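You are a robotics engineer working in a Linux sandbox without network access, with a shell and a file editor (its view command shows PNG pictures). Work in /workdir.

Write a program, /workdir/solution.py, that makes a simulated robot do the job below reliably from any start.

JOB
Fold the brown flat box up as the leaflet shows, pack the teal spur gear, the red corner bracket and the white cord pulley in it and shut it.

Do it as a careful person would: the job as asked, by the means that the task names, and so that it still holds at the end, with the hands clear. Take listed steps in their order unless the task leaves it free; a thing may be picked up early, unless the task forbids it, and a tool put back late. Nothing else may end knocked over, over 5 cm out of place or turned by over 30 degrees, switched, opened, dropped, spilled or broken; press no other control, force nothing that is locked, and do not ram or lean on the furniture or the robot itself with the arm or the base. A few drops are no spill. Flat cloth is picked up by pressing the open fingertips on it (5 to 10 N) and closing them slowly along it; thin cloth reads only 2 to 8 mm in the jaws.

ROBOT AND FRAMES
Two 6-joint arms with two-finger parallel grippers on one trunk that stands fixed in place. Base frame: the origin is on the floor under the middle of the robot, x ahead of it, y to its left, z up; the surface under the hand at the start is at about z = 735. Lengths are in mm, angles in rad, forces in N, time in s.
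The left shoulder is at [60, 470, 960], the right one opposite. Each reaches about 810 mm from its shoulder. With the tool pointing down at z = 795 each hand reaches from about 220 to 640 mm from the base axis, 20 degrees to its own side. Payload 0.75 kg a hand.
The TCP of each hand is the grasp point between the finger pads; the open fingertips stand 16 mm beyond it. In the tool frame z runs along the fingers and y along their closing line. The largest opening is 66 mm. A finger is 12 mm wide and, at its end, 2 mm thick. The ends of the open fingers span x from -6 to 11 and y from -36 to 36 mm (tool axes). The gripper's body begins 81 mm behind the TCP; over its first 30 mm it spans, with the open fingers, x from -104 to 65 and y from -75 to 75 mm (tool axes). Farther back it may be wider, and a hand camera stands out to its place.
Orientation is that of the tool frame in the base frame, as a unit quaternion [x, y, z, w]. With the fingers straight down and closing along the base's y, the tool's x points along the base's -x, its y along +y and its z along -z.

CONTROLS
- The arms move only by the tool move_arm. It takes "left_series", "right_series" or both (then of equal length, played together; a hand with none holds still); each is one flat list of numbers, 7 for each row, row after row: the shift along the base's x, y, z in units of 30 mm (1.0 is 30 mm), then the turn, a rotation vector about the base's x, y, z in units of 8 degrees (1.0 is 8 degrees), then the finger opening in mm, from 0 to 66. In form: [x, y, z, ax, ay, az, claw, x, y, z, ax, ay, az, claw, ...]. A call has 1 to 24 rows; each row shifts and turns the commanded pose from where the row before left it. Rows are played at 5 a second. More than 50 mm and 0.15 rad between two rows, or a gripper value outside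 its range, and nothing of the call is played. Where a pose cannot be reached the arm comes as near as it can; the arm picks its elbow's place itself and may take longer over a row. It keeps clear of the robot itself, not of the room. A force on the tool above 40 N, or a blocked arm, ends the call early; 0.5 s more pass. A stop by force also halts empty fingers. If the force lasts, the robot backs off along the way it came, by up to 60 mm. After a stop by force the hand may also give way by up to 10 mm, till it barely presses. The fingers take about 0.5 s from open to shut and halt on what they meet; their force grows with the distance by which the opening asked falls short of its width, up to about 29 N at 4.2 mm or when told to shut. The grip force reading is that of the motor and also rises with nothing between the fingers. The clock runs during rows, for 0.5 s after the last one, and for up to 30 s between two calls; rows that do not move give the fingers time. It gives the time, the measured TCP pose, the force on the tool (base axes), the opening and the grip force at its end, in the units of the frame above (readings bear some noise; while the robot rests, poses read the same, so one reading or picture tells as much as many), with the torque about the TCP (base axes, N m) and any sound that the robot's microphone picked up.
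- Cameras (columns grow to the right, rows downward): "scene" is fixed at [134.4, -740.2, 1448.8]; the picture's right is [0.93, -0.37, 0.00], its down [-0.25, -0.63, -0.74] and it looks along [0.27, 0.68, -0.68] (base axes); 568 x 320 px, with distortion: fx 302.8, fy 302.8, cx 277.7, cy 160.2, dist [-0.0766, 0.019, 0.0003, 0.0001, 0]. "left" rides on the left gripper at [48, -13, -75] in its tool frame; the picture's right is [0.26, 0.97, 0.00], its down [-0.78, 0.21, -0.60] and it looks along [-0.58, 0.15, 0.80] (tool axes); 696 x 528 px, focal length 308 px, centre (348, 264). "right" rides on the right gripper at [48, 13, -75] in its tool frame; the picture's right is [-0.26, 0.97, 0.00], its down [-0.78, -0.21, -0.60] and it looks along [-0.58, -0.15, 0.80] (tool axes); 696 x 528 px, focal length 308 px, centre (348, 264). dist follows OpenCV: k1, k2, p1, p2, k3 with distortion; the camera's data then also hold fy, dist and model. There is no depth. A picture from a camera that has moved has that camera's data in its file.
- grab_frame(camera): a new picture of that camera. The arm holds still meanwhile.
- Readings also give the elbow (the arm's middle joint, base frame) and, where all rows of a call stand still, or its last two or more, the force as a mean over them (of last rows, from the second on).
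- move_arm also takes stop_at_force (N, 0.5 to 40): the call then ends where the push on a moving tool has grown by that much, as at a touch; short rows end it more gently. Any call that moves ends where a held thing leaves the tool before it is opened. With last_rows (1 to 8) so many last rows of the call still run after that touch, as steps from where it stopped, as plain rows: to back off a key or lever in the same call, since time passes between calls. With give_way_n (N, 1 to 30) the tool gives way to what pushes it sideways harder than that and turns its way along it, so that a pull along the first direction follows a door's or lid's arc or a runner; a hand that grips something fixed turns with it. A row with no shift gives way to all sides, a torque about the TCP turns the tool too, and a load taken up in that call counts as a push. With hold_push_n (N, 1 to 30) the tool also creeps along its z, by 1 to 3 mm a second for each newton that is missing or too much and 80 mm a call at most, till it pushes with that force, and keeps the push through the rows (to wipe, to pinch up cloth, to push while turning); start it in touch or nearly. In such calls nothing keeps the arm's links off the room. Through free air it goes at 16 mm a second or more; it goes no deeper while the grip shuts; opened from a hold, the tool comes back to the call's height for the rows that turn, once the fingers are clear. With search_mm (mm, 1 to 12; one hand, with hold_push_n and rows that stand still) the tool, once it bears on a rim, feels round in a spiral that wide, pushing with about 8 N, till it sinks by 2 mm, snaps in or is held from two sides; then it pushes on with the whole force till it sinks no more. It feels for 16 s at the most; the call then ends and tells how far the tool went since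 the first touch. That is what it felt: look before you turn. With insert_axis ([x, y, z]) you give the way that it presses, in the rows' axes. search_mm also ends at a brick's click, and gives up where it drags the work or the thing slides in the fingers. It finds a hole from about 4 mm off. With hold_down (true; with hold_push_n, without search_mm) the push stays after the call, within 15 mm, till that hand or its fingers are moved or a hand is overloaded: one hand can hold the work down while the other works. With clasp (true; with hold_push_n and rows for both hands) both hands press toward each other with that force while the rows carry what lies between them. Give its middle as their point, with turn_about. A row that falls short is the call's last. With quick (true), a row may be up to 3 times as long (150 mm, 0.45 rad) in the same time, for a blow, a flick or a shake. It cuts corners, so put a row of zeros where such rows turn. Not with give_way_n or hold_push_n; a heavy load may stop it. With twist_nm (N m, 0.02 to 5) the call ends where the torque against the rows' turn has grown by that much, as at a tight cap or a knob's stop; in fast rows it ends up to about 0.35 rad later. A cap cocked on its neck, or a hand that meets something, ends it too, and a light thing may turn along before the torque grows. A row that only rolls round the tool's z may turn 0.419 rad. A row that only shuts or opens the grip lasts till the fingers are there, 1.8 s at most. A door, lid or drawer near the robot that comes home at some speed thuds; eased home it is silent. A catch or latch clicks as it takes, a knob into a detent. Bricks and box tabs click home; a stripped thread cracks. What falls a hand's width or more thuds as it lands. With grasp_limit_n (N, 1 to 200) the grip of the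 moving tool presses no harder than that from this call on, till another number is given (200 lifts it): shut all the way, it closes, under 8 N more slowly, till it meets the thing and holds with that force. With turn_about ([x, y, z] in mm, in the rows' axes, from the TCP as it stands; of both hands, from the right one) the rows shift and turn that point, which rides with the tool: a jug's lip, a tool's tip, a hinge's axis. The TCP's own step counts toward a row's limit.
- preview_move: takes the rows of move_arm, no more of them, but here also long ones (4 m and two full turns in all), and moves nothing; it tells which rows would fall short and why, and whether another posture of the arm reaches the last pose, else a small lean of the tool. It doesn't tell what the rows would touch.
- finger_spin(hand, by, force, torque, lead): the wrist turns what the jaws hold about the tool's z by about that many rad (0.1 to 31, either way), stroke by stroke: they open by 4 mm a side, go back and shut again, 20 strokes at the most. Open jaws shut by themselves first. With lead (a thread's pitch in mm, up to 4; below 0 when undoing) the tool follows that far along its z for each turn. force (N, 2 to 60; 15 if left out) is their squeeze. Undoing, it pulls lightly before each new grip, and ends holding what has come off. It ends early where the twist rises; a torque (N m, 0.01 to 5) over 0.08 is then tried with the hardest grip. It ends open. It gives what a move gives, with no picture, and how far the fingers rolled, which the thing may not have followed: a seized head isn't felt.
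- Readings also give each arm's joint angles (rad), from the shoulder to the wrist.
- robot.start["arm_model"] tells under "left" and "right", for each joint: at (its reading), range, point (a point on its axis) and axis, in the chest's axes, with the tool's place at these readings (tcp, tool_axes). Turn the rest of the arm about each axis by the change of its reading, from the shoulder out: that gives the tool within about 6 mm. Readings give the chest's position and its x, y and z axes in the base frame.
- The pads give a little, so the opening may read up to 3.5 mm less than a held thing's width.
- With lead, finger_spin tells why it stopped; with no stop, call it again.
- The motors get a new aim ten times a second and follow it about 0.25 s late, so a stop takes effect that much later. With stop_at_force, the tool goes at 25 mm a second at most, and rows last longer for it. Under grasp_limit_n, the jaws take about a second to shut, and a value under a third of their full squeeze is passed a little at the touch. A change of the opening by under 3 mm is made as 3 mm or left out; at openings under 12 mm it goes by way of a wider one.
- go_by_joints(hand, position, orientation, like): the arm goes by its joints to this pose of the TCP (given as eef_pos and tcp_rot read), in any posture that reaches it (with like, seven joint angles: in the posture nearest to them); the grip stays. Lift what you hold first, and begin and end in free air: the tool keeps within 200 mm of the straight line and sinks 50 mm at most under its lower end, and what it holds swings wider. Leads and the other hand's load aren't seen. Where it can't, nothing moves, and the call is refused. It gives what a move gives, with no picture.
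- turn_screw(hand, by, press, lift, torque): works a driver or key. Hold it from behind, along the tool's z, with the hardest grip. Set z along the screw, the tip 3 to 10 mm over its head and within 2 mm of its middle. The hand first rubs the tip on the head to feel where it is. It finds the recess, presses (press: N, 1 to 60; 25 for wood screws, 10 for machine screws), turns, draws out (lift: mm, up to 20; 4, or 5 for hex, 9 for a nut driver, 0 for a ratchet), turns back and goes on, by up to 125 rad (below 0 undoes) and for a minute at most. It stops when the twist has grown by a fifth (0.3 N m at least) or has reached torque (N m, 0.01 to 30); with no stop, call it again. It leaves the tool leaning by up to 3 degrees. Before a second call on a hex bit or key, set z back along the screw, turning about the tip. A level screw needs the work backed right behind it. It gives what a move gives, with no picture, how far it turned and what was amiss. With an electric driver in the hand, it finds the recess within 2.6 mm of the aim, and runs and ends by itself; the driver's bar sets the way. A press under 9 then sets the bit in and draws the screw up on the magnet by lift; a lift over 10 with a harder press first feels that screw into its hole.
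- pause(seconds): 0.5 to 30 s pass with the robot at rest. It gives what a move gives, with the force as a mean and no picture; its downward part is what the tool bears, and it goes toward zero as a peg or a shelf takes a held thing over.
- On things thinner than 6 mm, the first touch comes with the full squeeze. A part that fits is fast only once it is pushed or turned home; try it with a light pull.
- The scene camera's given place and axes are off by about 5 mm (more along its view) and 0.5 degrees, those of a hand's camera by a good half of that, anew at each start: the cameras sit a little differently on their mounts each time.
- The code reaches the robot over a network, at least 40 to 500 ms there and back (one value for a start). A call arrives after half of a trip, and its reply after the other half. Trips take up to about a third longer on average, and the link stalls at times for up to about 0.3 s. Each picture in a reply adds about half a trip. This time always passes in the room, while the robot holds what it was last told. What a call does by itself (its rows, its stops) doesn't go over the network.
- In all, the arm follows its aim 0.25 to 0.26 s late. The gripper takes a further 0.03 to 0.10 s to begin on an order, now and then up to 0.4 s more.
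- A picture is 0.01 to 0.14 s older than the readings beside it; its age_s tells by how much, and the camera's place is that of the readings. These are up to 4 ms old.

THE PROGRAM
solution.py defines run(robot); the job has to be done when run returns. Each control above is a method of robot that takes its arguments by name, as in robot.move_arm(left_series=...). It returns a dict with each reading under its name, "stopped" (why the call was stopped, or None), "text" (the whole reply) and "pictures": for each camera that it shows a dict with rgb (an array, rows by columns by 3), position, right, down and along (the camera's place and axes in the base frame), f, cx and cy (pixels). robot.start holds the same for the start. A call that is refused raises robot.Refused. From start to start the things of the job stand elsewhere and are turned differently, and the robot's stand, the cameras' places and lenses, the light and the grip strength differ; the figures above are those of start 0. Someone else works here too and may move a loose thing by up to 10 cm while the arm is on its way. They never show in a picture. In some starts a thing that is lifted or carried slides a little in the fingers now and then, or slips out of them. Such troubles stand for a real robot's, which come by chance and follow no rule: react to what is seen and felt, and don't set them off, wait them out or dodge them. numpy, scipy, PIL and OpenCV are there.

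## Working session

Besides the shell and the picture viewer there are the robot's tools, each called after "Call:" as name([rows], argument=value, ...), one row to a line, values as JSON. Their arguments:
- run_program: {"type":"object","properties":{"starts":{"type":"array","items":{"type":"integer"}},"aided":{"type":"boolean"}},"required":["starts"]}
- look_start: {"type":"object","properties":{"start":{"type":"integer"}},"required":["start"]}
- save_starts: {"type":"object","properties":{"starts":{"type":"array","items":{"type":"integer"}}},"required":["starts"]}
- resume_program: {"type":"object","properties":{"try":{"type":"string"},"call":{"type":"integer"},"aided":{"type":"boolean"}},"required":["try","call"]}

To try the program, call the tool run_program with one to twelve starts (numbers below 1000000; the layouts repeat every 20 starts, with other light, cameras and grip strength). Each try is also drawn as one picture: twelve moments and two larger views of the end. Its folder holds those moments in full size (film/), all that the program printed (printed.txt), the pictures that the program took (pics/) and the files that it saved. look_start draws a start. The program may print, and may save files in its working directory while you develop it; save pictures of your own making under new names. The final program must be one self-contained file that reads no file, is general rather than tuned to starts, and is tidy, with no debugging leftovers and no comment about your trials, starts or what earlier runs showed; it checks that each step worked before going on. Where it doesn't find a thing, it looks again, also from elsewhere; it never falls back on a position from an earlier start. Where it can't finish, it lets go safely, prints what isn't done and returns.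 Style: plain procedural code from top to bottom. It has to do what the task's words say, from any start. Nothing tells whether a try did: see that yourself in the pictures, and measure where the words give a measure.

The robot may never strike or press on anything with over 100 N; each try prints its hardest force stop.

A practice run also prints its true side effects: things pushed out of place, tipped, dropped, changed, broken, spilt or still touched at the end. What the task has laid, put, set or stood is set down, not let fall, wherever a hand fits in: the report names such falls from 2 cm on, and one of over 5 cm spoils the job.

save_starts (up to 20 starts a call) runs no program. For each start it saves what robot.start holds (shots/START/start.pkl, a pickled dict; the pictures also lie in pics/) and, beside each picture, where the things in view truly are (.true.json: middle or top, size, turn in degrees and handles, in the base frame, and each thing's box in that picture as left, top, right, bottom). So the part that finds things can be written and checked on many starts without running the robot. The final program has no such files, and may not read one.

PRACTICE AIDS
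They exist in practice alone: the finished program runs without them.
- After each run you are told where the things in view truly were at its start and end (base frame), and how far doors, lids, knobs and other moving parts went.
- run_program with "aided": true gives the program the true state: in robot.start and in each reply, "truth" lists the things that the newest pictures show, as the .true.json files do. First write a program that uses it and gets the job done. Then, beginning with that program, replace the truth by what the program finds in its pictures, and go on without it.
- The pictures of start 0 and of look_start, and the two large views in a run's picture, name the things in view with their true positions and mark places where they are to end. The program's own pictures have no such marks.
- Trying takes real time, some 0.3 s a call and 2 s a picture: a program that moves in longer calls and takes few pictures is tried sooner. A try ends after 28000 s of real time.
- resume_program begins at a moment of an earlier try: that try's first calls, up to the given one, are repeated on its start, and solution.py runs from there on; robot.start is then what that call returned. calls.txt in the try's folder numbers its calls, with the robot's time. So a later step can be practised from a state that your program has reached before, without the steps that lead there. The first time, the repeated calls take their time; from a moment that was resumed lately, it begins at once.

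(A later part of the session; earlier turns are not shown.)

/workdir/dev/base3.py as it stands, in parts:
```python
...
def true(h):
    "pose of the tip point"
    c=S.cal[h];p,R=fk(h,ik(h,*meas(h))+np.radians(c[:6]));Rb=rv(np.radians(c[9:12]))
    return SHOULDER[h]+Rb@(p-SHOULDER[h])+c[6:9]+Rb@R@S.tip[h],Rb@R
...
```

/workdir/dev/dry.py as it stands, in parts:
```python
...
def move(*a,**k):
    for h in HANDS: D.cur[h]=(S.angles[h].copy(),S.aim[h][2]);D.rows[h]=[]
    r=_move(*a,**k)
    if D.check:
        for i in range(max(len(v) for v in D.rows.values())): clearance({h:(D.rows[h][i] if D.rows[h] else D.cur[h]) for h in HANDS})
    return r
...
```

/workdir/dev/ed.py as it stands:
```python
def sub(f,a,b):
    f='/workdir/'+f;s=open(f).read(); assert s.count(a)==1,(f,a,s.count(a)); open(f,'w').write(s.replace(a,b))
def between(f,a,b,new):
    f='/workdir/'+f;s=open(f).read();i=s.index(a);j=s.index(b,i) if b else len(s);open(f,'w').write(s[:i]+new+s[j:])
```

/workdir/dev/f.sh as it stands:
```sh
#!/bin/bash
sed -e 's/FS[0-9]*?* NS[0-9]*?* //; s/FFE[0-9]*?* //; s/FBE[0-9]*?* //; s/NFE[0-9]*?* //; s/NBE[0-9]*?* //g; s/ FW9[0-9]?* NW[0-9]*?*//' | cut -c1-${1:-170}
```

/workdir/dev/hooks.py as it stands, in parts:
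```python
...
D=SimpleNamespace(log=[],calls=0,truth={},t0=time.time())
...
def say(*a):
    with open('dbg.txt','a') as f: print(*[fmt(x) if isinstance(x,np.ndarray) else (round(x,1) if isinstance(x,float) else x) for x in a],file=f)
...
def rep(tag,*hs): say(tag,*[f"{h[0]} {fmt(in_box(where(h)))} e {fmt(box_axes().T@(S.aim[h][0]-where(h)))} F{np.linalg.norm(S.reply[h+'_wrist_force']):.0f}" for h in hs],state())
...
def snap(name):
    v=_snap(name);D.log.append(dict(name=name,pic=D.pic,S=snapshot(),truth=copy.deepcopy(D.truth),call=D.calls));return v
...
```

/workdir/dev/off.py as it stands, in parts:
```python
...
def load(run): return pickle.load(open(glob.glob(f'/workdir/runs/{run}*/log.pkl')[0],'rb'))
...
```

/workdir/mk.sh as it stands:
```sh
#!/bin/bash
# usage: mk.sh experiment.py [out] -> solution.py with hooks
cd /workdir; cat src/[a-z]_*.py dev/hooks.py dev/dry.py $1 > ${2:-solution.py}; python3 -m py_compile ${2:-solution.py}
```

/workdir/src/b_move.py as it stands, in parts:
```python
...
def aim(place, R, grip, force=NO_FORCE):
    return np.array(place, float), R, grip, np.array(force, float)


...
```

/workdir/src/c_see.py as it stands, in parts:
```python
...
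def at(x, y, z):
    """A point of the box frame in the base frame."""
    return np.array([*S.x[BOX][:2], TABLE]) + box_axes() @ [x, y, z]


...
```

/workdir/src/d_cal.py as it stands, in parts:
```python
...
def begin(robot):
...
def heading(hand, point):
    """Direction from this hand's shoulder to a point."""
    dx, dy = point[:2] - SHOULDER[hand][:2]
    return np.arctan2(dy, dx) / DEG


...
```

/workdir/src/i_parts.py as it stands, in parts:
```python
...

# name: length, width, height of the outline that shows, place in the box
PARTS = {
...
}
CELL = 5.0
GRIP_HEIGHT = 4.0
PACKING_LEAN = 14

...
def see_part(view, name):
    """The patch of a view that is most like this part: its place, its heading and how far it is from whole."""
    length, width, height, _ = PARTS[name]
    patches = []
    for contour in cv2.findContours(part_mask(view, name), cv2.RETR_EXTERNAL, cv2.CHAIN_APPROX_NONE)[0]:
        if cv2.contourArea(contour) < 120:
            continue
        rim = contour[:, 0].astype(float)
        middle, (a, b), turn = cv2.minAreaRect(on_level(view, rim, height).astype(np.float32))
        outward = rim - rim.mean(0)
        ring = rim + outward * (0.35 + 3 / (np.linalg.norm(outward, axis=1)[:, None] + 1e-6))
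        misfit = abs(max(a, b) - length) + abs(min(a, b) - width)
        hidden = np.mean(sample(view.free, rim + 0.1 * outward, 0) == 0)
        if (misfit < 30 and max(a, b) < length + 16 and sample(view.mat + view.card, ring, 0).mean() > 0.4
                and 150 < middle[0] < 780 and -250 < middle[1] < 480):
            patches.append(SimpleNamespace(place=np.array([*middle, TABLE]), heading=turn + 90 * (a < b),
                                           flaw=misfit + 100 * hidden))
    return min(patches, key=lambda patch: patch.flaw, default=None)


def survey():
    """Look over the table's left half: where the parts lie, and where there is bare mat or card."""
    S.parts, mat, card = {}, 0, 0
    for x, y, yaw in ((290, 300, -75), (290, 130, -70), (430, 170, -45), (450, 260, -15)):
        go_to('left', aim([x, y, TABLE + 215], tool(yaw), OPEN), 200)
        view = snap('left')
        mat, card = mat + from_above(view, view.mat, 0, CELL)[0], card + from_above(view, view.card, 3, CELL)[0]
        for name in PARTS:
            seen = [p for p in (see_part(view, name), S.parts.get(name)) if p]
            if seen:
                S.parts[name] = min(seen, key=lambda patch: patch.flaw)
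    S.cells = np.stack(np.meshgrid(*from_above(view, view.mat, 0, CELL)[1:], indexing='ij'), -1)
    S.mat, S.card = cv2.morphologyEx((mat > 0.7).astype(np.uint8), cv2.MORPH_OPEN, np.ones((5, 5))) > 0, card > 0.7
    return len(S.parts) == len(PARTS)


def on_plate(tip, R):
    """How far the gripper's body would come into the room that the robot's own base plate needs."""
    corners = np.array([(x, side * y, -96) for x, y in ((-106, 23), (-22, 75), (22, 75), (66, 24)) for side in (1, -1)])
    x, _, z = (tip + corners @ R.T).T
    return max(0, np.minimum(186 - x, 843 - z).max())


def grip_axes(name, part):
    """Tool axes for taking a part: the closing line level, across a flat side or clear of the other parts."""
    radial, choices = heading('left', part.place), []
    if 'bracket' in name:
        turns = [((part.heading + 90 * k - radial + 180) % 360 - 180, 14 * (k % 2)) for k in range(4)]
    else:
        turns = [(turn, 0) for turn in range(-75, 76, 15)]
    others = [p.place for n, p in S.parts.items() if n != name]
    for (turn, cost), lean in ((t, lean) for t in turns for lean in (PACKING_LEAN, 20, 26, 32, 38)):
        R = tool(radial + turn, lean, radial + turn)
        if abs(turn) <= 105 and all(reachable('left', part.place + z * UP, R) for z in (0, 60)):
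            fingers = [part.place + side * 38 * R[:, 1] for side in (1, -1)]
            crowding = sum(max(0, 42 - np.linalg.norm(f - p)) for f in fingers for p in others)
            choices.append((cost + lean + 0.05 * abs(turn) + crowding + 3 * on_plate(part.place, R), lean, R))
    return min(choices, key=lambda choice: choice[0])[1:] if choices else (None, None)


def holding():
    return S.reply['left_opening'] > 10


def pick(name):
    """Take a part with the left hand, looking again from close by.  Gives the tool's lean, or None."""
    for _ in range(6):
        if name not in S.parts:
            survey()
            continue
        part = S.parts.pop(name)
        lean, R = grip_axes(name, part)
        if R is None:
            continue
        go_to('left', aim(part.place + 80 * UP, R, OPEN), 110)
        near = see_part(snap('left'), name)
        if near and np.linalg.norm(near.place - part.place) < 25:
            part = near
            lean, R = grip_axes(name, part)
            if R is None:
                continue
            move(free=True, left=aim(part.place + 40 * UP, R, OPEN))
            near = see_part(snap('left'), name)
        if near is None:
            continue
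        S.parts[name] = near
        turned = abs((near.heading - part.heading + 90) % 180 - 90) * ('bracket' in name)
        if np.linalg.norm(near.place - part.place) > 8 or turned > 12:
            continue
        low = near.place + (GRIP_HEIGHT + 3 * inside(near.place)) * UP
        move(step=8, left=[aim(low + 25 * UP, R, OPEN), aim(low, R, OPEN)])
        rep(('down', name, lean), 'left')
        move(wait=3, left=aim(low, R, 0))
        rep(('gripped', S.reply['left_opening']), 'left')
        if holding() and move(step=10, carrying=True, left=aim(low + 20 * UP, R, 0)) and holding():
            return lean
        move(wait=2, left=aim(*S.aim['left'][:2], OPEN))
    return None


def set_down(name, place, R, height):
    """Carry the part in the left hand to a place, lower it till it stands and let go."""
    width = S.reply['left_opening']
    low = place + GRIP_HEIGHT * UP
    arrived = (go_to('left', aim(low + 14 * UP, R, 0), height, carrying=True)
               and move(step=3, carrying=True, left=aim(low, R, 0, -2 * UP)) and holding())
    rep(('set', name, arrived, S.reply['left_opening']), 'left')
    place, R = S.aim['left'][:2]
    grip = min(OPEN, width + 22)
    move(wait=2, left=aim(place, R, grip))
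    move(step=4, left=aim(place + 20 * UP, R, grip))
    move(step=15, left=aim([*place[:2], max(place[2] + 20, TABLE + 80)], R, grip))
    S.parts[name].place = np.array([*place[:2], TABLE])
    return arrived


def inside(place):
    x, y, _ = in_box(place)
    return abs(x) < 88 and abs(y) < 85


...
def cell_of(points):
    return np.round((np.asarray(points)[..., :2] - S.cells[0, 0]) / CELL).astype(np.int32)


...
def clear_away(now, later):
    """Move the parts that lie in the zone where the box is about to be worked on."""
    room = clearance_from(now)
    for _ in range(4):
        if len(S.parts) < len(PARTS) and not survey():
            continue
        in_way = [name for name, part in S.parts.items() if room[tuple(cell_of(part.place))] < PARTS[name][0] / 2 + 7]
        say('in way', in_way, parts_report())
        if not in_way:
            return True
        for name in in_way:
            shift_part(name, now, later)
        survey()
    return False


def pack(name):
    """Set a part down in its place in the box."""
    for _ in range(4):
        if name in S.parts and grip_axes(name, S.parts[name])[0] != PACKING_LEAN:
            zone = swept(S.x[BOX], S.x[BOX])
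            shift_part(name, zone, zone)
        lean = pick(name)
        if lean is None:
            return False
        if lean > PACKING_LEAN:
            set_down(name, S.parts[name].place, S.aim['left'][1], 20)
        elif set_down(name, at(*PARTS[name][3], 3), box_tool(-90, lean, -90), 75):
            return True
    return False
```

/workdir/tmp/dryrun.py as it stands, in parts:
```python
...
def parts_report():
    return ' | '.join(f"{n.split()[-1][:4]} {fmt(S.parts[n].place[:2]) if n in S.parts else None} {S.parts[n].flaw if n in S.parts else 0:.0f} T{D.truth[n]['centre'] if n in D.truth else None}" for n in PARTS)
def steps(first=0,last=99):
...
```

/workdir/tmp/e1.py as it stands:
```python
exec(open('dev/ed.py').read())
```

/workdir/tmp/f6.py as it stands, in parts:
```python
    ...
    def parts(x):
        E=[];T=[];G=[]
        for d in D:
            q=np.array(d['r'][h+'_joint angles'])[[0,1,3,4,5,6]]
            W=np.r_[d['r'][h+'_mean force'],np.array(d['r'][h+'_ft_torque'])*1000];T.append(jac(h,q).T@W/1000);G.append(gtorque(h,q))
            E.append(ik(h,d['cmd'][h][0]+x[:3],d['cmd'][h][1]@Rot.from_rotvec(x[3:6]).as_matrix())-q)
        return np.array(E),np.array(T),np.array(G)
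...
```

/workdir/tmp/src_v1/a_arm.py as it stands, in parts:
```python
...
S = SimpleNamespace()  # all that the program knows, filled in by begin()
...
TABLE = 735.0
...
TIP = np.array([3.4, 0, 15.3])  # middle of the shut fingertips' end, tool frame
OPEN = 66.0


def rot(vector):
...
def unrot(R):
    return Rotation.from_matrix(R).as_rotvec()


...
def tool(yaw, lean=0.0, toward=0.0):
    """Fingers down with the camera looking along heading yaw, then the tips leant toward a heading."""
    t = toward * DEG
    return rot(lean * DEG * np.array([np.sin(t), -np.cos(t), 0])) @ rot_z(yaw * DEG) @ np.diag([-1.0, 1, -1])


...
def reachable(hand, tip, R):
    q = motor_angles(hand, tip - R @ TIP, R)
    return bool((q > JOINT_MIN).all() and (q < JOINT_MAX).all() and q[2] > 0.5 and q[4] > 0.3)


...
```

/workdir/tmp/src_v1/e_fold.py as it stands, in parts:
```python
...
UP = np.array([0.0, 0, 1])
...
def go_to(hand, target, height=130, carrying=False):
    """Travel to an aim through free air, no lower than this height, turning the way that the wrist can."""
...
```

```bash
cd /workdir; grep -n -B3 -A6 "'down', 'red" runs/052_start4/dbg.txt | dev/f.sh 200 | head -40; python3 - <<'EOF'
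import json
for s in range(20):
    T={}
    for c in ('scene','left','right'):
        T.update({t['name']:t for t in json.load(open(f'/workdir/shots/{s}/pics/000_{c}.true.json'))['things']})
    print(s,[(T[n]['centre'][:2],T[n]['yaw']) if n in T else None for n in ('red corner bracket','teal spur gear','white cord pulley')])
EOF
grep -h "'down'\|'gripped'\|'set'" runs/052_*/dbg.txt runs/05[01]_*/dbg.txt | grep -o " F[0-9]* " | sort -k1.3n | uniq -c | tail -12 | tr '\n' ' '
```

```text
6-#### STEP 1 lay it where both hands reach its sides t 66.4 real 83
7-edge 250.0
8-in way ['red corner bracket', 'white cord pulley'] brac 305.5,22.2 10 T[306.0, 21.0, 743.0] | gear 353.9,207.8 2 T[355.0, 204.0, 743.0] | pull 535.9,87.5 3 T[537.0, 82.0, 743.0]
9:('down', 'red corner bracket', 14) l -227.9,125.5,1.7 e 0.1,-4.3,2.3 F9 T[474,-172,-20 ]
10-('gripped', 29.4) l -227.8,125.1,1.5 e 0.0,-3.9,2.5 F6 T[474,-172,-20 ]
11-spot red corner bracket 290.0,245.0,735.0
12-('set', 'red corner bracket', True, 29.4) l -318.8,328.3,1.7 e 2.7,-4.2,2.3 F4 T[474,-172,-20 ]
13-('down', 'white cord pulley', 14) l -32.4,263.4,1.7 e 1.2,-2.5,2.3 F11 T[474,-172,-20 ]
14-('gripped', 39.7) l -32.1,263.5,1.3 e 0.8,-2.7,2.7 F7 T[474,-172,-20 ]
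15-spot white cord pulley 560.0,130.0,735.0
--
183-== checkpoint s7 call 419
184-#### STEP 8 pack the parts t 1035.5 real 1204
185-look left True 74 E[370.1,-21.3,-0.7 FW90 WT90 IW90 BW37 L17 FL58] T[370,-25,-1 FS89 NS89 FFE90 FBE87? NFE90 FW90 WT91 IW88 BW39? L15 FW98 NW97 FL56]
186:('down', 'red corner bracket', 14) l -89.7,269.7,3.4 e 1.8,-1.1,0.6 F4 T[370,-25,-1 FW90 WT91 IW88 BW39? L15 FL56]
187-('gripped', 55.2) l -90.2,269.6,2.6 e 2.3,-0.9,1.4 F7 T[370,-25,-1 FW90 WT91 IW88 BW39? L15 FL56]
188-('set', 'red corner bracket', True, 55.2) l -1.6,-40.0,6.5 e 1.6,-0.0,0.5 F18 T[370,-25,-1 FW90 WT91 IW88 BW39 L15? FL56]
189-look left True 80 E[369.3,-20.9,-0.6 FW90 WT90 IW90 BW38 L17 FL58] T[369,-25,-1 FS89 NS89 FFE90 FBE87? NFE90 FW90 WT91 IW88 BW39? L15 FW98 NW97 FL56]
190-('down', 'teal spur gear', 14) l 75.3,282.6,3.3 e 1.4,-0.3,0.7 F4 T[369,-25,-1 FW90 WT91 IW88 BW39? L15 FL56]
191-('gripped', 45.6) l 75.6,281.6,3.2 e 1.0,0.7,0.8 F4 T[369,-25,-1 FW90 WT91 IW88 BW39? L15 FL56]
192-('set', 'teal spur gear', True, 45.6) l -31.8,16.1,7.0 e 1.8,-0.1,-0.0 F9 T[369,-25,-1 FW90 WT91 IW88 BW39 L15? FL56]
0 [([398.0, 203.0], -174.0), ([566.0, 233.0], -23.0), ([473.0, 208.0], -98.0)]
1 [([526.0, 231.0], -34.0), ([349.0, 333.0], 104.0), ([376.0, 248.0], -49.0)]
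2 [([464.0, 91.0], -105.0), ([376.0, 187.0], -83.0), ([568.0, 148.0], 25.0)]
3 [([501.0, 269.0], -143.0), ([310.0, 184.0], 67.0), ([514.0, 100.0], -59.0)]
4 [([306.0, 21.0], 19.0), ([355.0, 204.0], 53.0), ([537.0, 82.0], 159.0)]
5 [None, ([458.0, 176.0], -166.0), ([593.0, 210.0], -149.0)]
6 [([332.0, 23.0], 152.0), ([446.0, 144.0], -86.0), ([577.0, 158.0], 102.0)]
7 [([435.0, 132.0], 83.0), ([629.0, 121.0], -133.0), ([323.0, 256.0], 12.0)]
8 [([291.0, 161.0], -66.0), ([295.0, -21.0], -14.0), ([663.0, 177.0], -174.0)]
9 [([381.0, 215.0], 30.0), ([264.0, 234.0], -113.0), ([456.0, 172.0], 156.0)]
10 [([373.0, 292.0], 169.0), ([476.0, 249.0], -40.0), ([249.0, 208.0], -43.0)]
11 [([310.0, 229.0], 118.0), ([484.0, 189.0], -175.0), ([400.0, 186.0], 27.0)]
12 [([608.0, 279.0], 165.0), ([505.0, 209.0], -57.0), ([377.0, 234.0], 77.0)]
13 [([404.0, 273.0], 131.0), ([417.0, 180.0], 139.0), ([273.0, 159.0], 113.0)]
14 [([461.0, 141.0], 18.0), ([551.0, 82.0], 81.0), ([349.0, 231.0], 33.0)]
15 [([540.0, 184.0], -164.0), ([342.0, 183.0], 145.0), ([416.0, 157.0], -87.0)]
16 [([612.0, 173.0], 174.0), ([466.0, 289.0], -171.0), ([297.0, 248.0], 102.0)]
17 [([257.0, 184.0], 136.0), ([469.0, 140.0], 29.0), ([305.0, 79.0], -4.0)]
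18 [([297.0, -15.0], -85.0), ([441.0, 99.0], -152.0), ([309.0, 160.0], 149.0)]
19 [([352.0, 127.0], 12.0), ([422.0, 232.0], 46.0), ([448.0, 118.0], 77.0)]
     10  F10       10  F11        9  F12       10  F13        3  F14        2  F15        4  F16        4  F17        6  F18        6  F19        1  F20        1  F22  
```

```bash
cd /workdir; python3 - <<'EOF'
import cv2,numpy as np
T=[cv2.convertScaleAbs(cv2.imread(f'runs/059_start24/pics/{n}_left.png'),alpha=1.3) for n in ('483','486','545','548')]
cv2.imwrite('tmp/s.png',np.vstack([np.hstack(T[:2]),np.hstack(T[2:])]))
import json
for n in ('483','486','545','548'):
    j=json.load(open(f'runs/059_start24/pics/{n}_left.json'));print(n,j['position'],j['along'],j['down'])
EOF
```

```text
483 [320.3, 299.3, 893.2] [-0.4227, -0.6418, -0.6399] [-0.3218, -0.5538, 0.768]
486 [241.7, 185.5, 855.0] [0.4635, 0.5992, -0.6528] [0.3176, 0.5755, 0.7536]
545 [337.5, 283.6, 893.4] [-0.4165, -0.6428, -0.6429] [-0.3186, -0.5593, 0.7654]
548 [256.3, 172.1, 854.6] [0.4597, 0.5996, -0.6551] [0.3146, 0.58, 0.7515]
```

View /workdir/tmp/s.png

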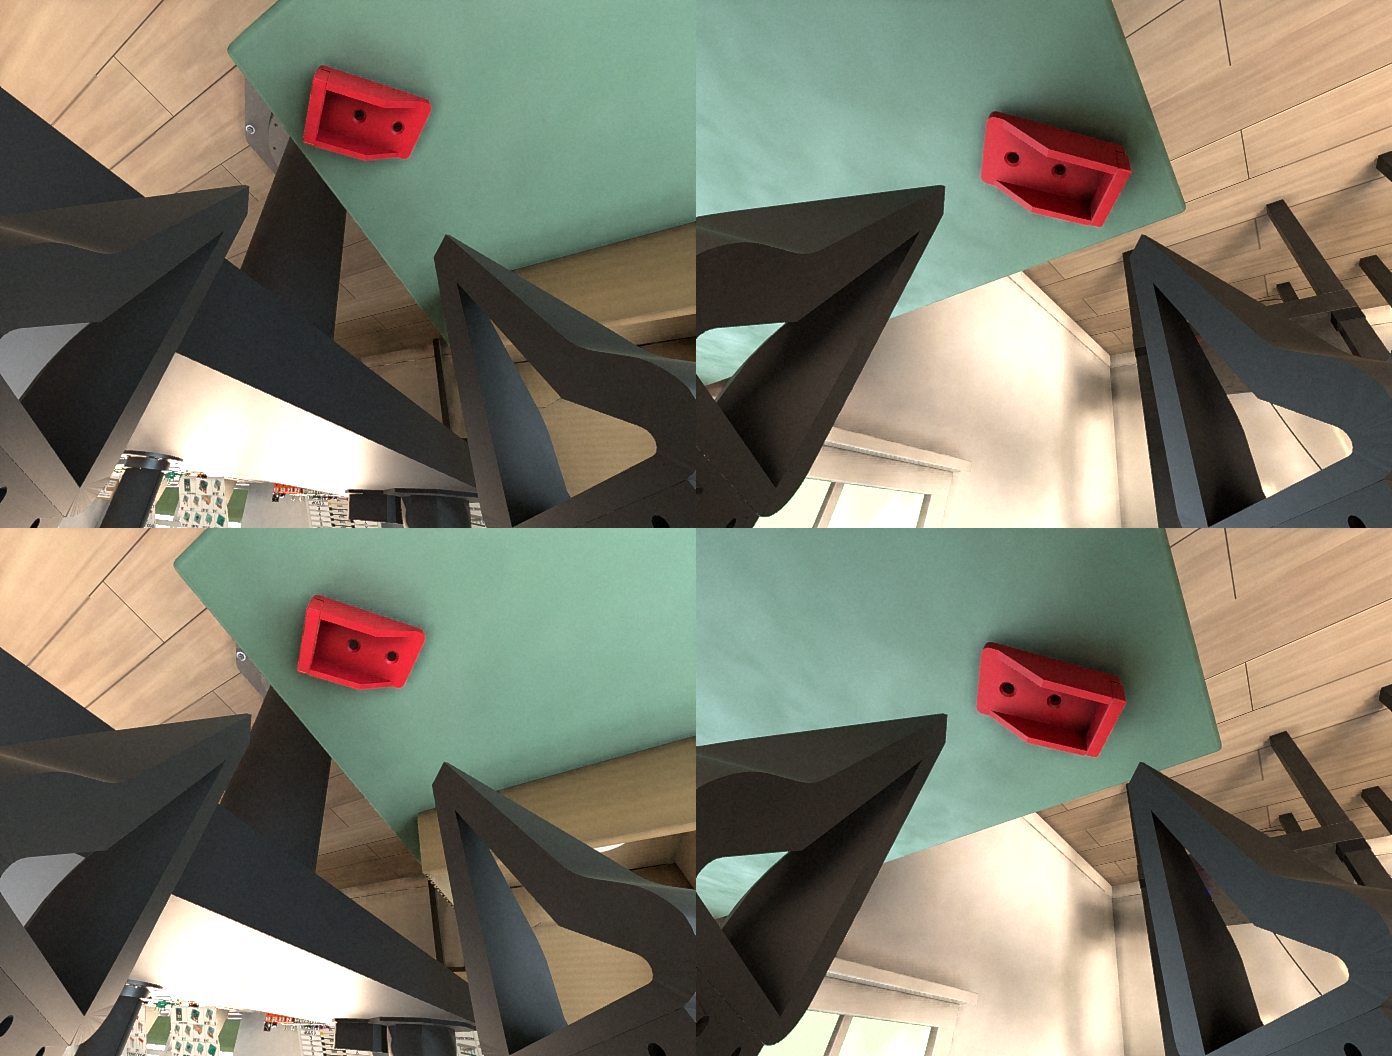

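```bash
cd /workdir
python3 - <<'EOF'
exec(open('dev/ed.py').read())
f='src/i_parts.py'
between(f,"# name: length, width","CELL = 5.0",'''# outline: length, width and height of what shows from above; berth: place in the box; level: of the fingertips
PARTS = {
    'red corner bracket': SimpleNamespace(outline=(56, 30, 6), berth=(0, -40), level=4, squeeze=FULL_SQUEEZE),
    'teal spur gear': SimpleNamespace(outline=(47, 47, 5), berth=(-29, 16), level=4, squeeze=FULL_SQUEEZE),
    # held gently by its upper flange, as a fingertip that reaches down to the lower one can wedge in the groove
    'white cord pulley': SimpleNamespace(outline=(42, 42, 16), berth=(31, 16), level=9, squeeze=12),
}
''')
sub(f,"GRIP_HEIGHT = 4.0\n","")
sub('src/a_arm.py',"OPEN = 66.0\n","OPEN = 66.0\nFULL_SQUEEZE = 200\n")
sub(f,"length, width, height, _ = PARTS[name]","length, width, height = PARTS[name].outline")
sub(f,"    return len(S.parts) == len(PARTS)\n",'''    patches = cv2.connectedComponents(S.mat.astype(np.uint8))[1]
    if not patches.any():
        raise LookupError('the mat is not to be found')
    S.table = cv2.convexHull(S.cells[patches == np.bincount(patches[S.mat]).argmax()].astype(np.float32))
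    return len(S.parts) == len(PARTS)
''')
between(f,"def grip_axes(","def holding",'''def grip_axes(name, part, like=None):
    """Lean and tool axes for taking a part: the closing line level and across a flat side, the fingers over the
    table and clear of the other parts, and if it can be, much like some given axes."""
    radial, choices = heading('left', part.place), []
    if 'bracket' in name:
        turns = [((part.heading + 90 * k - radial + 180) % 360 - 180, 14 * (k % 2)) for k in range(4)]
    else:
        turns = [(turn, 0) for turn in range(-75, 76, 15)]
    others = [p.place for n, p in S.parts.items() if n != name]
    for (turn, cost), lean in ((t, lean) for t in turns for lean in (PACKING_LEAN, 20, 26, 32, 38)):
        R = tool(radial + turn, lean, radial + turn)
        if abs(turn) <= 105 and all(reachable('left', part.place + z * UP, R) for z in (0, 60)):
            for finger in (part.place + side * 38 * R[:, 1] for side in (1, -1)):
                cost += sum(max(0, 42 - np.linalg.norm(finger - place)) for place in others)
                cost += 3 * np.clip(-cv2.pointPolygonTest(S.table, tuple(finger[:2].tolist()), True), 0, 10)
            cost += 0 if like is None else 8 * np.linalg.norm(unrot(R @ like.T))
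            choices.append((cost + lean + 0.05 * abs(turn) + 3 * on_plate(part.place, R), lean, R))
    return min(choices, key=lambda choice: choice[0])[1:] if choices else (None, None)


''')
sub(f,'''            lean, R = grip_axes(name, part)
            if R is None:
                continue
            move(free=True''','''            lean, R = grip_axes(name, part, R)
            if R is None:
                continue
            move(free=True''')
sub(f,"low = near.place + (GRIP_HEIGHT + 3 * inside(near.place)) * UP","low = near.place + (PARTS[name].level + 3 * inside(near.place)) * UP")
sub(f,"move(wait=3, left=aim(low, R, 0))","move(wait=5, squeeze=PARTS[name].squeeze, left=aim(low, R, 0))")
sub(f,"move(wait=2, left=aim(*S.aim['left'][:2], OPEN))","move(wait=2, squeeze=FULL_SQUEEZE, left=aim(*S.aim['left'][:2], OPEN))")
between(f,"def set_down(","def inside",'''def release(name, low, R, grip):
    """Open, rise a little and see that the part stays behind; if it clings to a finger, strip it off."""
    for again in range(4):
        if again:
            move(step=4, left=aim(low, R, grip))
            move(wait=5, squeeze=8, left=aim(low, R, 0))
        move(wait=2, squeeze=FULL_SQUEEZE, left=aim(low, R, grip))
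        if again:
            move(step=4, left=[aim(low, R, grip, -force * UP) for force in (5 * again, 0)])
        move(step=4, left=aim(low + 20 * UP, R, grip))
        lying = see_part(snap('left'), name)
        say('released', name, lying and (lying.place - low)[:2], lying and lying.flaw, D.truth[name]['centre'])
        if lying and np.linalg.norm((lying.place - low)[:2]) < 14:
            return


def set_down(name, place, R, height):
    """Carry the part in the left hand to a place, lower it till it stands and let go."""
    grip = min(OPEN, S.reply['left_opening'] + 22)
    low = place + PARTS[name].level * UP
    arrived = (go_to('left', aim(low + 14 * UP, R, 0), height, carrying=True)
               and move(step=3, carrying=True, left=aim(low, R, 0, -2 * UP)) and holding())
    rep(('set', name, arrived, S.reply['left_opening']), 'left')
    if arrived:
        release(name, low, R, grip)
    else:
        move(wait=2, squeeze=FULL_SQUEEZE, left=aim(*S.aim['left'][:2], grip))
    place, R = S.aim['left'][:2]
    move(step=15, left=aim([*place[:2], max(place[2] + 10, TABLE + 80)], R, grip))
    S.parts[name].place = np.array([*place[:2], TABLE])
    return arrived


''')
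sub(f,'''        in_way = [name for name, part in S.parts.items() if room[tuple(cell_of(part.place))] < PARTS[name][0] / 2 + 7]
''','''        in_way = [name for name, part in S.parts.items()
                  if room[tuple(cell_of(part.place))] < PARTS[name].outline[0] / 2 + 7]
''')
sub(f,"at(*PARTS[name][3], 3)","at(*PARTS[name].berth, 3)")
EOF
grep -n "PARTS\[" src/*.py dev/hooks.py; sed -n 60,125p src/i_parts.py; cat dev/build_final.py; cat dev/dry.py | head -60
```

```text
src/i_parts.py:38:    length, width, height = PARTS[name].outline
src/i_parts.py:132:        low = near.place + (PARTS[name].level + 3 * inside(near.place)) * UP
src/i_parts.py:135:        move(wait=5, squeeze=PARTS[name].squeeze, left=aim(low, R, 0))
src/i_parts.py:162:    low = place + PARTS[name].level * UP
src/i_parts.py:242:                  if room[tuple(cell_of(part.place))] < PARTS[name].outline[0] / 2 + 7]
src/i_parts.py:263:        elif set_down(name, at(*PARTS[name].berth, 3), box_tool(-90, lean, -90), 75):
        go_to('left', aim([x, y, TABLE + 215], tool(yaw), OPEN), 200)
        view = snap('left')
        mat, card = mat + from_above(view, view.mat, 0, CELL)[0], card + from_above(view, view.card, 3, CELL)[0]
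        for name in PARTS:
            seen = [p for p in (see_part(view, name), S.parts.get(name)) if p]
            if seen:
                S.parts[name] = min(seen, key=lambda patch: patch.flaw)
    S.cells = np.stack(np.meshgrid(*from_above(view, view.mat, 0, CELL)[1:], indexing='ij'), -1)
    S.mat, S.card = cv2.morphologyEx((mat > 0.7).astype(np.uint8), cv2.MORPH_OPEN, np.ones((5, 5))) > 0, card > 0.7
    patches = cv2.connectedComponents(S.mat.astype(np.uint8))[1]
    if not patches.any():
        raise LookupError('the mat is not to be found')
    S.table = cv2.convexHull(S.cells[patches == np.bincount(patches[S.mat]).argmax()].astype(np.float32))
    return len(S.parts) == len(PARTS)


def on_plate(tip, R):
    """How far the gripper's body would come into the room that the robot's own base plate needs."""
    corners = np.array([(x, side * y, -96) for x, y in ((-106, 23), (-22, 75), (22, 75), (66, 24)) for side in (1, -1)])
    x, _, z = (tip + corners @ R.T).T
    return max(0, np.minimum(186 - x, 843 - z).max())


def grip_axes(name, part, like=None):
    """Lean and tool axes for taking a part: the closing line level and across a flat side, the fingers over the
    table and clear of the other parts, and if it can be, much like some given axes."""
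    radial, choices = heading('left', part.place), []
    if 'bracket' in name:
        turns = [((part.heading + 90 * k - radial + 180) % 360 - 180, 14 * (k % 2)) for k in range(4)]
    else:
        turns = [(turn, 0) for turn in range(-75, 76, 15)]
    others = [p.place for n, p in S.parts.items() if n != name]
    for (turn, cost), lean in ((t, lean) for t in turns for lean in (PACKING_LEAN, 20, 26, 32, 38)):
        R = tool(radial + turn, lean, radial + turn)
        if abs(turn) <= 105 and all(reachable('left', part.place + z * UP, R) for z in (0, 60)):
            for finger in (part.place + side * 38 * R[:, 1] for side in (1, -1)):
                cost += sum(max(0, 42 - np.linalg.norm(finger - place)) for place in others)
                cost += 3 * np.clip(-cv2.pointPolygonTest(S.table, tuple(finger[:2].tolist()), True), 0, 10)
            cost += 0 if like is None else 8 * np.linalg.norm(unrot(R @ like.T))
            choices.append((cost + lean + 0.05 * abs(turn) + 3 * on_plate(part.place, R), lean, R))
    return min(choices, key=lambda choice: choice[0])[1:] if choices else (None, None)


def holding():
    return S.reply['left_opening'] > 10


def pick(name):
    """Take a part with the left hand, looking again from close by.  Gives the tool's lean, or None."""
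    for _ in range(6):
        if name not in S.parts:
            survey()
            continue
        part = S.parts.pop(name)
        lean, R = grip_axes(name, part)
        if R is None:
            continue
        go_to('left', aim(part.place + 80 * UP, R, OPEN), 110)
        near = see_part(snap('left'), name)
        if near and np.linalg.norm(near.place - part.place) < 25:
            part = near
            lean, R = grip_axes(name, part, R)
            if R is None:
                continue
            move(free=True, left=aim(part.place + 40 * UP, R, OPEN))
            near = see_part(snap('left'), name)
import glob,re,ast,sys
s=''.join(open(f).read() for f in sorted(glob.glob('/workdir/src/[a-z]_*.py')))+open('/workdir/dev/final_run.py').read()
s=re.sub(r"say\('TROUBLE'.*","print('Trouble:', trouble)",s)
s=''.join(l for l in s.splitlines(True) if not re.match(r'\s*(rep\(|say\(|clear_report\(|S\.last )',l))
s=s.replace('import re\n','import re\nfrom contextlib import suppress\n')
out=sys.argv[1] if len(sys.argv)>1 else '/workdir/solution.py'
open(out,'w').write(s)
tree=ast.parse(s)
# names that are defined but never used, or used but never defined
import builtins
top={n.name for n in tree.body if isinstance(n,ast.FunctionDef)}|{t.id for n in tree.body if isinstance(n,ast.Assign) for x in n.targets for t in ast.walk(x) if isinstance(t,ast.Name)}|{(a.asname or a.name) for n in tree.body if isinstance(n,(ast.Import,ast.ImportFrom)) for a in n.names}
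used={n.id for n in ast.walk(tree) if isinstance(n,ast.Name) and isinstance(n.ctx,ast.Load)}
print('unused top',top-used-{'run'})
for f in tree.body:
    if isinstance(f,ast.FunctionDef):
        st={n.id for n in ast.walk(f) if isinstance(n,ast.Name) and isinstance(n.ctx,ast.Store)}|{a.arg for a in ast.walk(f) if isinstance(a,ast.arg)}|{n.name for n in ast.walk(f) if isinstance(n,(ast.FunctionDef,ast.ExceptHandler)) and n is not f and n.name}
        ld={n.id for n in ast.walk(f) if isinstance(n,ast.Name) and isinstance(n.ctx,ast.Load)}
        if st-ld-{'_'}: print(f.name,'unused',st-ld-{'_'})
        if ld-st-top-set(dir(builtins)): print(f.name,'UNDEFINED',ld-st-top-set(dir(builtins)))
        if st&top: print(f.name,'shadows',st&top)
print(len(s.splitlines()),'lines; long:',[i+1 for i,l in enumerate(s.splitlines()) if len(l)>120])
# clearance checks (used in real runs and in dry runs)
BODY={'rail':((-22,22),(-75,75),(-111,-81)),'motor':((-28,28),(-30,30),(-228,-111)),'d405':((-106,-22),(-23,23),(-135,-81)),'cam':((22,66),(-24,24),(-111,-70))}
def gboxes(grip):
    B=dict(BODY)
    for s in (1,-1):
        for i,(d0,d1) in enumerate(((0,24),(24,48),(48,72),(72,96))):
            d=(d0+d1)/2;ys=sorted((s*grip/2,s*(grip/2+2+.43*d)))
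            B[f'f{i}{s}']=((max(-24,-1.9-.4*d),8.7+.2*d),tuple(ys),(15.3-d1,15.3-d0))
    return B
_gc={}
def gpoints(grip):
    g=round(grip/4)*4
    if g not in _gc:
        P=[];N=[];B=gboxes(g)
        for n,b in B.items():
            ax=[np.linspace(lo,hi,int((hi-lo)/14)+2) for lo,hi in b]
            p=np.stack(np.meshgrid(*ax,indexing='ij'),-1).reshape(-1,3);a=np.array(b)
            p=p[((p==a[:,0])|(p==a[:,1])).sum(1)>=2];P.append(p);N+=[n]*len(p)
        _gc[g]=(np.vstack(P),np.array(N),np.array(list(B.values())),list(B))
    return _gc[g]
def boxdist(p,B):
    d=np.maximum(B[None,:,:,0]-p[:,None],p[:,None]-B[None,:,:,1]);return np.linalg.norm(np.maximum(d,0),axis=2)+np.minimum(d.max(2),0)
CL={}
def note(k,v,info=''):
    if k not in CL or v<CL[k][0]: CL[k]=(v,info)
def clearance(st):
    W={}
    for h,(q,grip) in st.items():
        tcp,R=true_tool(h,q,S.x);P,N,B,BN=gpoints(grip);pts=chain(h,q)[2]
        arm=pts[2]+np.linspace(0,1,12)[:,None]*(pts[3]-pts[2]);W[h]=(tcp,R,P@R.T+tcp,N,B,BN,arm)
        note(h[0]+'bend',(q[2]-.196)*100);note(h[0]+'q4',q[4]*100);note(h[0]+'lim',min((q-JOINT_MIN)[[0,1,3,5]].min(),(JOINT_MAX-q).min())*100)
        w=W[h][2];body=np.array([n[0]!='f' for n in N])
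        d=boxdist(w,np.array([[[-500,176],[-600,600],[0,833]]]))[:,0];note('plate',d.min(),h[0]+N[d.argmin()])
        z=w[body,2]-TABLE;note('table',z.min(),h[0]+N[body][z.argmin()])
        E=(placed(S.x,EDGE,EDGE_PANEL)-tcp)@R;d=boxdist(E,B[:4]);i,j=np.unravel_index(d.argmin(),d.shape);note('card',d[i,j],h[0]+BN[j]+'/'+abbr(NAMES[EDGE_PANEL[i]]))
    for a,b in (('left','right'),('right','left')):
        d=boxdist((W[a][2]-W[b][0])@W[b][1],W[b][4]);i,j=np.unravel_index(d.argmin(),d.shape);note('hands',d[i,j],f'{a[0]}{W[a][3][i]}/{W[b][5][j]}')
        d=boxdist((W[a][6]-W[b][0])@W[b][1],W[b][4])-35;note('hands',d.min(),a[0]+'arm')
def clear_report(tag):
    lim=dict(lbend=75,rbend=75,lq4=45,rq4=45,llim=15,rlim=15,plate=25,table=20,card=15,hands=40)
    say('CL',tag,*[f'{k}={v:.0f}{"("+i+")" if i else ""}' for k,(v,i) in CL.items() if v<lim[k]]);CL.clear()
D.rows={h:[] for h in HANDS};D.cur={}
_row_for=row_for
def row_for(hand,target):
    r=_row_for(hand,target);D.rows[hand].append((S.angles[hand].copy(),target[2]));return r
_move=move
def move(*a,**k):
    for h in HANDS: D.cur[h]=(S.angles[h].copy(),S.aim[h][2]);D.rows[h]=[]
    r=_move(*a,**k)
    if D.check:
        for i in range(max(len(v) for v in D.rows.values())): clearance({h:(D.rows[h][i] if D.rows[h] else D.cur[h]) for h in HANDS})
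    return r
D.check=False
class Fake:
    Refused=Exception
    def __init__(s): s.t=0;s.g={h:66 for h in HANDS};s.start=s.reading({'left':np.array([.469,.155,1.665,0,1.342,.466]),'right':np.array([.469,.155,1.665,0,1.342,.466])})
    def reading(s,q):
        r={'stopped':None,'time_s':s.t,'text':''}
        for h in HANDS:
            tcp,R=chain(h,q[h])[:2];r[h+'_eef_pos']=tcp;r[h+'_tcp_rot']=Rotation.from_matrix(R).as_quat();r[h+'_opening']=max(5.5,s.g[h]);r['heard']='click'
```

```bash
cd /workdir; cat > dev/pul2.py <<'EOF'
def cyc(name,n):
    home=S.parts[name].place.copy()
    for k in range(n):
        lean=pick(name)
        if lean is None: say('NO PICK');continue
        r=heading('left',home)
        set_down(name,home,S.aim['left'][1] if 'brac' in name else tool(r,lean,r),30)
        if D.truth[name]['centre'][2]>747: say('STILL STUCK');return
def main(robot):
    begin(robot);steps(0,1)
    survey();say(parts_report(),S.table[:,0].round().tolist())
    cyc('teal spur gear',4);cyc('red corner bracket',4)
    n='white cord pulley';cyc(n,14)
    say('=== bad grip')
    PARTS[n].squeeze=200;PARTS[n].level=3.5
    cyc(n,26)
EOF
./mk.sh dev/pul2.py
```

```text
(no output)
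```

Call:
run_program(starts=[25,37], aided=true)

```text
start 25: the program ran to its end; ended at 1166 s after 688 calls; force stops 0; side effects: none; picture: runs/063_start25/film.png
truly, at the start (base frame, mm): brown flat box middle [438.0, -76.0, 736.0], turned 179.0 degrees; teal spur gear middle [458.0, 176.0, 743.0], turned -166.0 degrees; brown flat box inside top [438.0, -78.0, 738.0], turned 179.0 degrees; red corner bracket middle [270.0, 116.0, 743.0], turned -14.0 degrees; white cord pulley middle [593.0, 210.0, 743.0], turned -149.0 degrees; brown flat box right side middle [320.0, -74.0, 736.0], turned to 0.0 degrees (shut 90.0, open 0.0); brown flat box inner wall middle [441.0, 96.0, 736.0], turned to -0.0 degrees (shut 90.0, open 0.0); brown flat box wall top middle [441.0, 67.0, 736.0], turned to -0.0 degrees (shut 90.0, open 0.0); brown flat box right front ear middle [322.0, 38.0, 736.0], turned to -0.0 degrees (shut 90.0, open 0.0); brown flat box right back ear middle [319.0, -187.0, 736.0], turned to 0.0 degrees (shut 90.0, open 0.0); brown flat box front wall middle [440.0, 37.0, 736.0], turned to -0.0 degrees (shut 90.0, open 0.0); brown flat box back wall middle [437.0, -190.0, 736.0], turned to -0.0 degrees (shut 90.0, open 0.0); brown flat box left front ear middle [558.0, 34.0, 736.0], turned to -0.0 degrees (shut 90.0, open 0.0); brown flat box left side middle [557.0, -78.0, 736.0], turned to 0.0 degrees (shut 90.0, open 0.0); brown flat box right lid wing middle [327.0, -299.0, 736.0], turned to 0.0 degrees (shut 90.0, open 0.0); brown flat box lid middle [435.0, -298.0, 736.0], turned to 0.0 degrees (shut 90.0, open 0.0)
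truly, at the end (base frame, mm): brown flat box middle [438.0, -76.0, 736.0], turned 179.0 degrees; teal spur gear middle [456.0, 177.0, 743.0], turned -166.0 degrees; white cord pulley middle [594.0, 208.0, 743.0], turned -161.0 degrees; brown flat box left front ear middle [558.0, 34.0, 736.0], turned to -0.0 degrees (shut 90.0, open 0.0); brown flat box inner wall middle [441.0, 96.0, 736.0], turned to -0.0 degrees (shut 90.0, open 0.0); brown flat box right lid wing middle [327.0, -299.0, 736.0], turned to 0.0 degrees (shut 90.0, open 0.0); brown flat box front wall middle [440.0, 37.0, 736.0], turned to -0.0 degrees (shut 90.0, open 0.0); brown flat box right back ear middle [319.0, -187.0, 736.0], turned to 0.0 degrees (shut 90.0, open 0.0); brown flat box lid middle [435.0, -298.0, 736.0], turned to 0.0 degrees (shut 90.0, open 0.0); brown flat box left side middle [557.0, -78.0, 736.0], turned to 0.0 degrees (shut 90.0, open 0.0); brown flat box lid flap middle [433.0, -401.0, 736.0], turned to 0.0 degrees (shut 90.0, open 0.0); brown flat box back wall middle [437.0, -190.0, 736.0], turned to -0.0 degrees (shut 90.0, open 0.0); box leaflet middle [713.0, -110.0, 868.0], turned -94.0 degrees; brown flat box right side middle [320.0, -74.0, 736.0], turned to 0.0 degrees (shut 90.0, open 0.0); brown flat box left lid wing middle [542.0, -303.0, 736.0], turned to 0.0 degrees (shut 90.0, open 0.0); brown flat box left back ear middle [555.0, -191.0, 736.0], turned to 0.0 degrees (shut 90.0, open 0.0)
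truly, parts that move: brown flat box right side turns from 90 (shut) to 0 (open) degrees: 0 at the start, 0 to 0 on the way, 0 at the end; brown flat box inner wall turns from 90 (shut) to 0 (open) degrees: -0 at the start, -0 to -0 on the way, -0 at the end; brown flat box wall top turns from 90 (shut) to 0 (open) degrees: -0 at the start, -0 to -0 on the way, -0 at the end; brown flat box right front ear turns from 90 (shut) to 0 (open) degrees: -0 at the start, -0 to -0 on the way, -0 at the end; brown flat box right back ear turns from 90 (shut) to 0 (open) degrees: 0 at the start, 0 to 0 on the way, 0 at the end; brown flat box front wall turns from 90 (shut) to 0 (open) degrees: -0 at the start, -0 to -0 on the way, -0 at the end; brown flat box back wall turns from 90 (shut) to 0 (open) degrees: -0 at the start, -0 to -0 on the way, -0 at the end; brown flat box left front ear turns from 90 (shut) to 0 (open) degrees: -0 at the start, -0 to -0 on the way, -0 at the end

start 37: the program ran to its end; ended at 1004 s after 676 calls; force stops 0; side effects: none; picture: runs/063_start37/film.png
truly, at the start (base frame, mm): brown flat box middle [413.0, -158.0, 736.0], turned 151.0 degrees; teal spur gear middle [469.0, 140.0, 743.0], turned 29.0 degrees; brown flat box inside top [412.0, -160.0, 738.0], turned 151.0 degrees; red corner bracket middle [257.0, 184.0, 743.0], turned 136.0 degrees; white cord pulley middle [305.0, 79.0, 743.0], turned -4.0 degrees; brown flat box right side middle [310.0, -100.0, 736.0], turned to 0.0 degrees (shut 90.0, open 0.0); brown flat box right front ear middle [365.0, -2.0, 736.0], turned to -0.0 degrees (shut 90.0, open 0.0); brown flat box right back ear middle [255.0, -198.0, 736.0], turned to 0.0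 degrees (shut 90.0, open 0.0); brown flat box back wall middle [357.0, -257.0, 736.0], turned to -0.0 degrees (shut 90.0, open 0.0); brown flat box front wall middle [468.0, -59.0, 736.0], turned to -0.0 degrees (shut 90.0, open 0.0); brown flat box wall top middle [483.0, -33.0, 736.0], turned to -0.0 degrees (shut 90.0, open 0.0); brown flat box inner wall middle [497.0, -8.0, 736.0], turned to -0.0 degrees (shut 90.0, open 0.0); brown flat box left side middle [516.0, -216.0, 736.0], turned to 0.0 degrees (shut 90.0, open 0.0); brown flat box right lid wing middle [208.0, -301.0, 736.0], turned to 0.0 degrees (shut 90.0, open 0.0); brown flat box lid middle [304.0, -351.0, 736.0], turned to 0.0 degrees (shut 90.0, open 0.0); brown flat box left back ear middle [460.0, -314.0, 736.0], turned to 0.0 degrees (shut 90.0, open 0.0)
truly, at the end (base frame, mm): brown flat box middle [413.0, -158.0, 736.0], turned 151.0 degrees; teal spur gear middle [468.0, 143.0, 743.0], turned 29.0 degrees; brown flat box inside top [412.0, -160.0, 738.0], turned 151.0 degrees; white cord pulley middle [305.0, 80.0, 743.0], turned -14.0 degrees; brown flat box right front ear middle [365.0, -2.0, 736.0], turned to -0.0 degrees (shut 90.0, open 0.0); brown flat box right side middle [310.0, -100.0, 736.0], turned to 0.0 degrees (shut 90.0, open 0.0); brown flat box wall top middle [483.0, -33.0, 736.0], turned to -0.0 degrees (shut 90.0, open 0.0); brown flat box inner wall middle [497.0, -8.0, 736.0], turned to -0.0 degrees (shut 90.0, open 0.0); brown flat box front wall middle [468.0, -59.0, 736.0], turned to -0.0 degrees (shut 90.0, open 0.0); brown flat box lid middle [304.0, -351.0, 736.0], turned to 0.0 degrees (shut 90.0, open 0.0); brown flat box right lid wing middle [208.0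, -301.0, 736.0], turned to 0.0 degrees (shut 90.0, open 0.0); brown flat box back wall middle [357.0, -257.0, 736.0], turned to -0.0 degrees (shut 90.0, open 0.0); brown flat box right back ear middle [255.0, -198.0, 736.0], turned to 0.0 degrees (shut 90.0, open 0.0); brown flat box lid flap middle [253.0, -441.0, 736.0], turned to 0.0 degrees (shut 90.0, open 0.0); brown flat box left lid wing middle [396.0, -407.0, 736.0], turned to 0.0 degrees (shut 90.0, open 0.0); brown flat box left back ear middle [460.0, -314.0, 736.0], turned to 0.0 degrees (shut 90.0, open 0.0)
truly, parts that move: brown flat box right side turns from 90 (shut) to 0 (open) degrees: 0 at the start, 0 to 0 on the way, 0 at the end; brown flat box right front ear turns from 90 (shut) to 0 (open) degrees: -0 at the start, -0 to -0 on the way, -0 at the end; brown flat box right back ear turns from 90 (shut) to 0 (open) degrees: 0 at the start, 0 to 0 on the way, 0 at the end; brown flat box back wall turns from 90 (shut) to 0 (open) degrees: -0 at the start, -0 to -0 on the way, -0 at the end; brown flat box front wall turns from 90 (shut) to 0 (open) degrees: -0 at the start, -0 to -0 on the way, -0 at the end; brown flat box wall top turns from 90 (shut) to 0 (open) degrees: -0 at the start, -0 to -0 on the way, -0 at the end; brown flat box inner wall turns from 90 (shut) to 0 (open) degrees: -0 at the start, -0 to -0 on the way, -0 at the end; brown flat box left side turns from 90 (shut) to 0 (open) degrees: 0 at the start, 0 to 0 on the way, 0 at the end
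```

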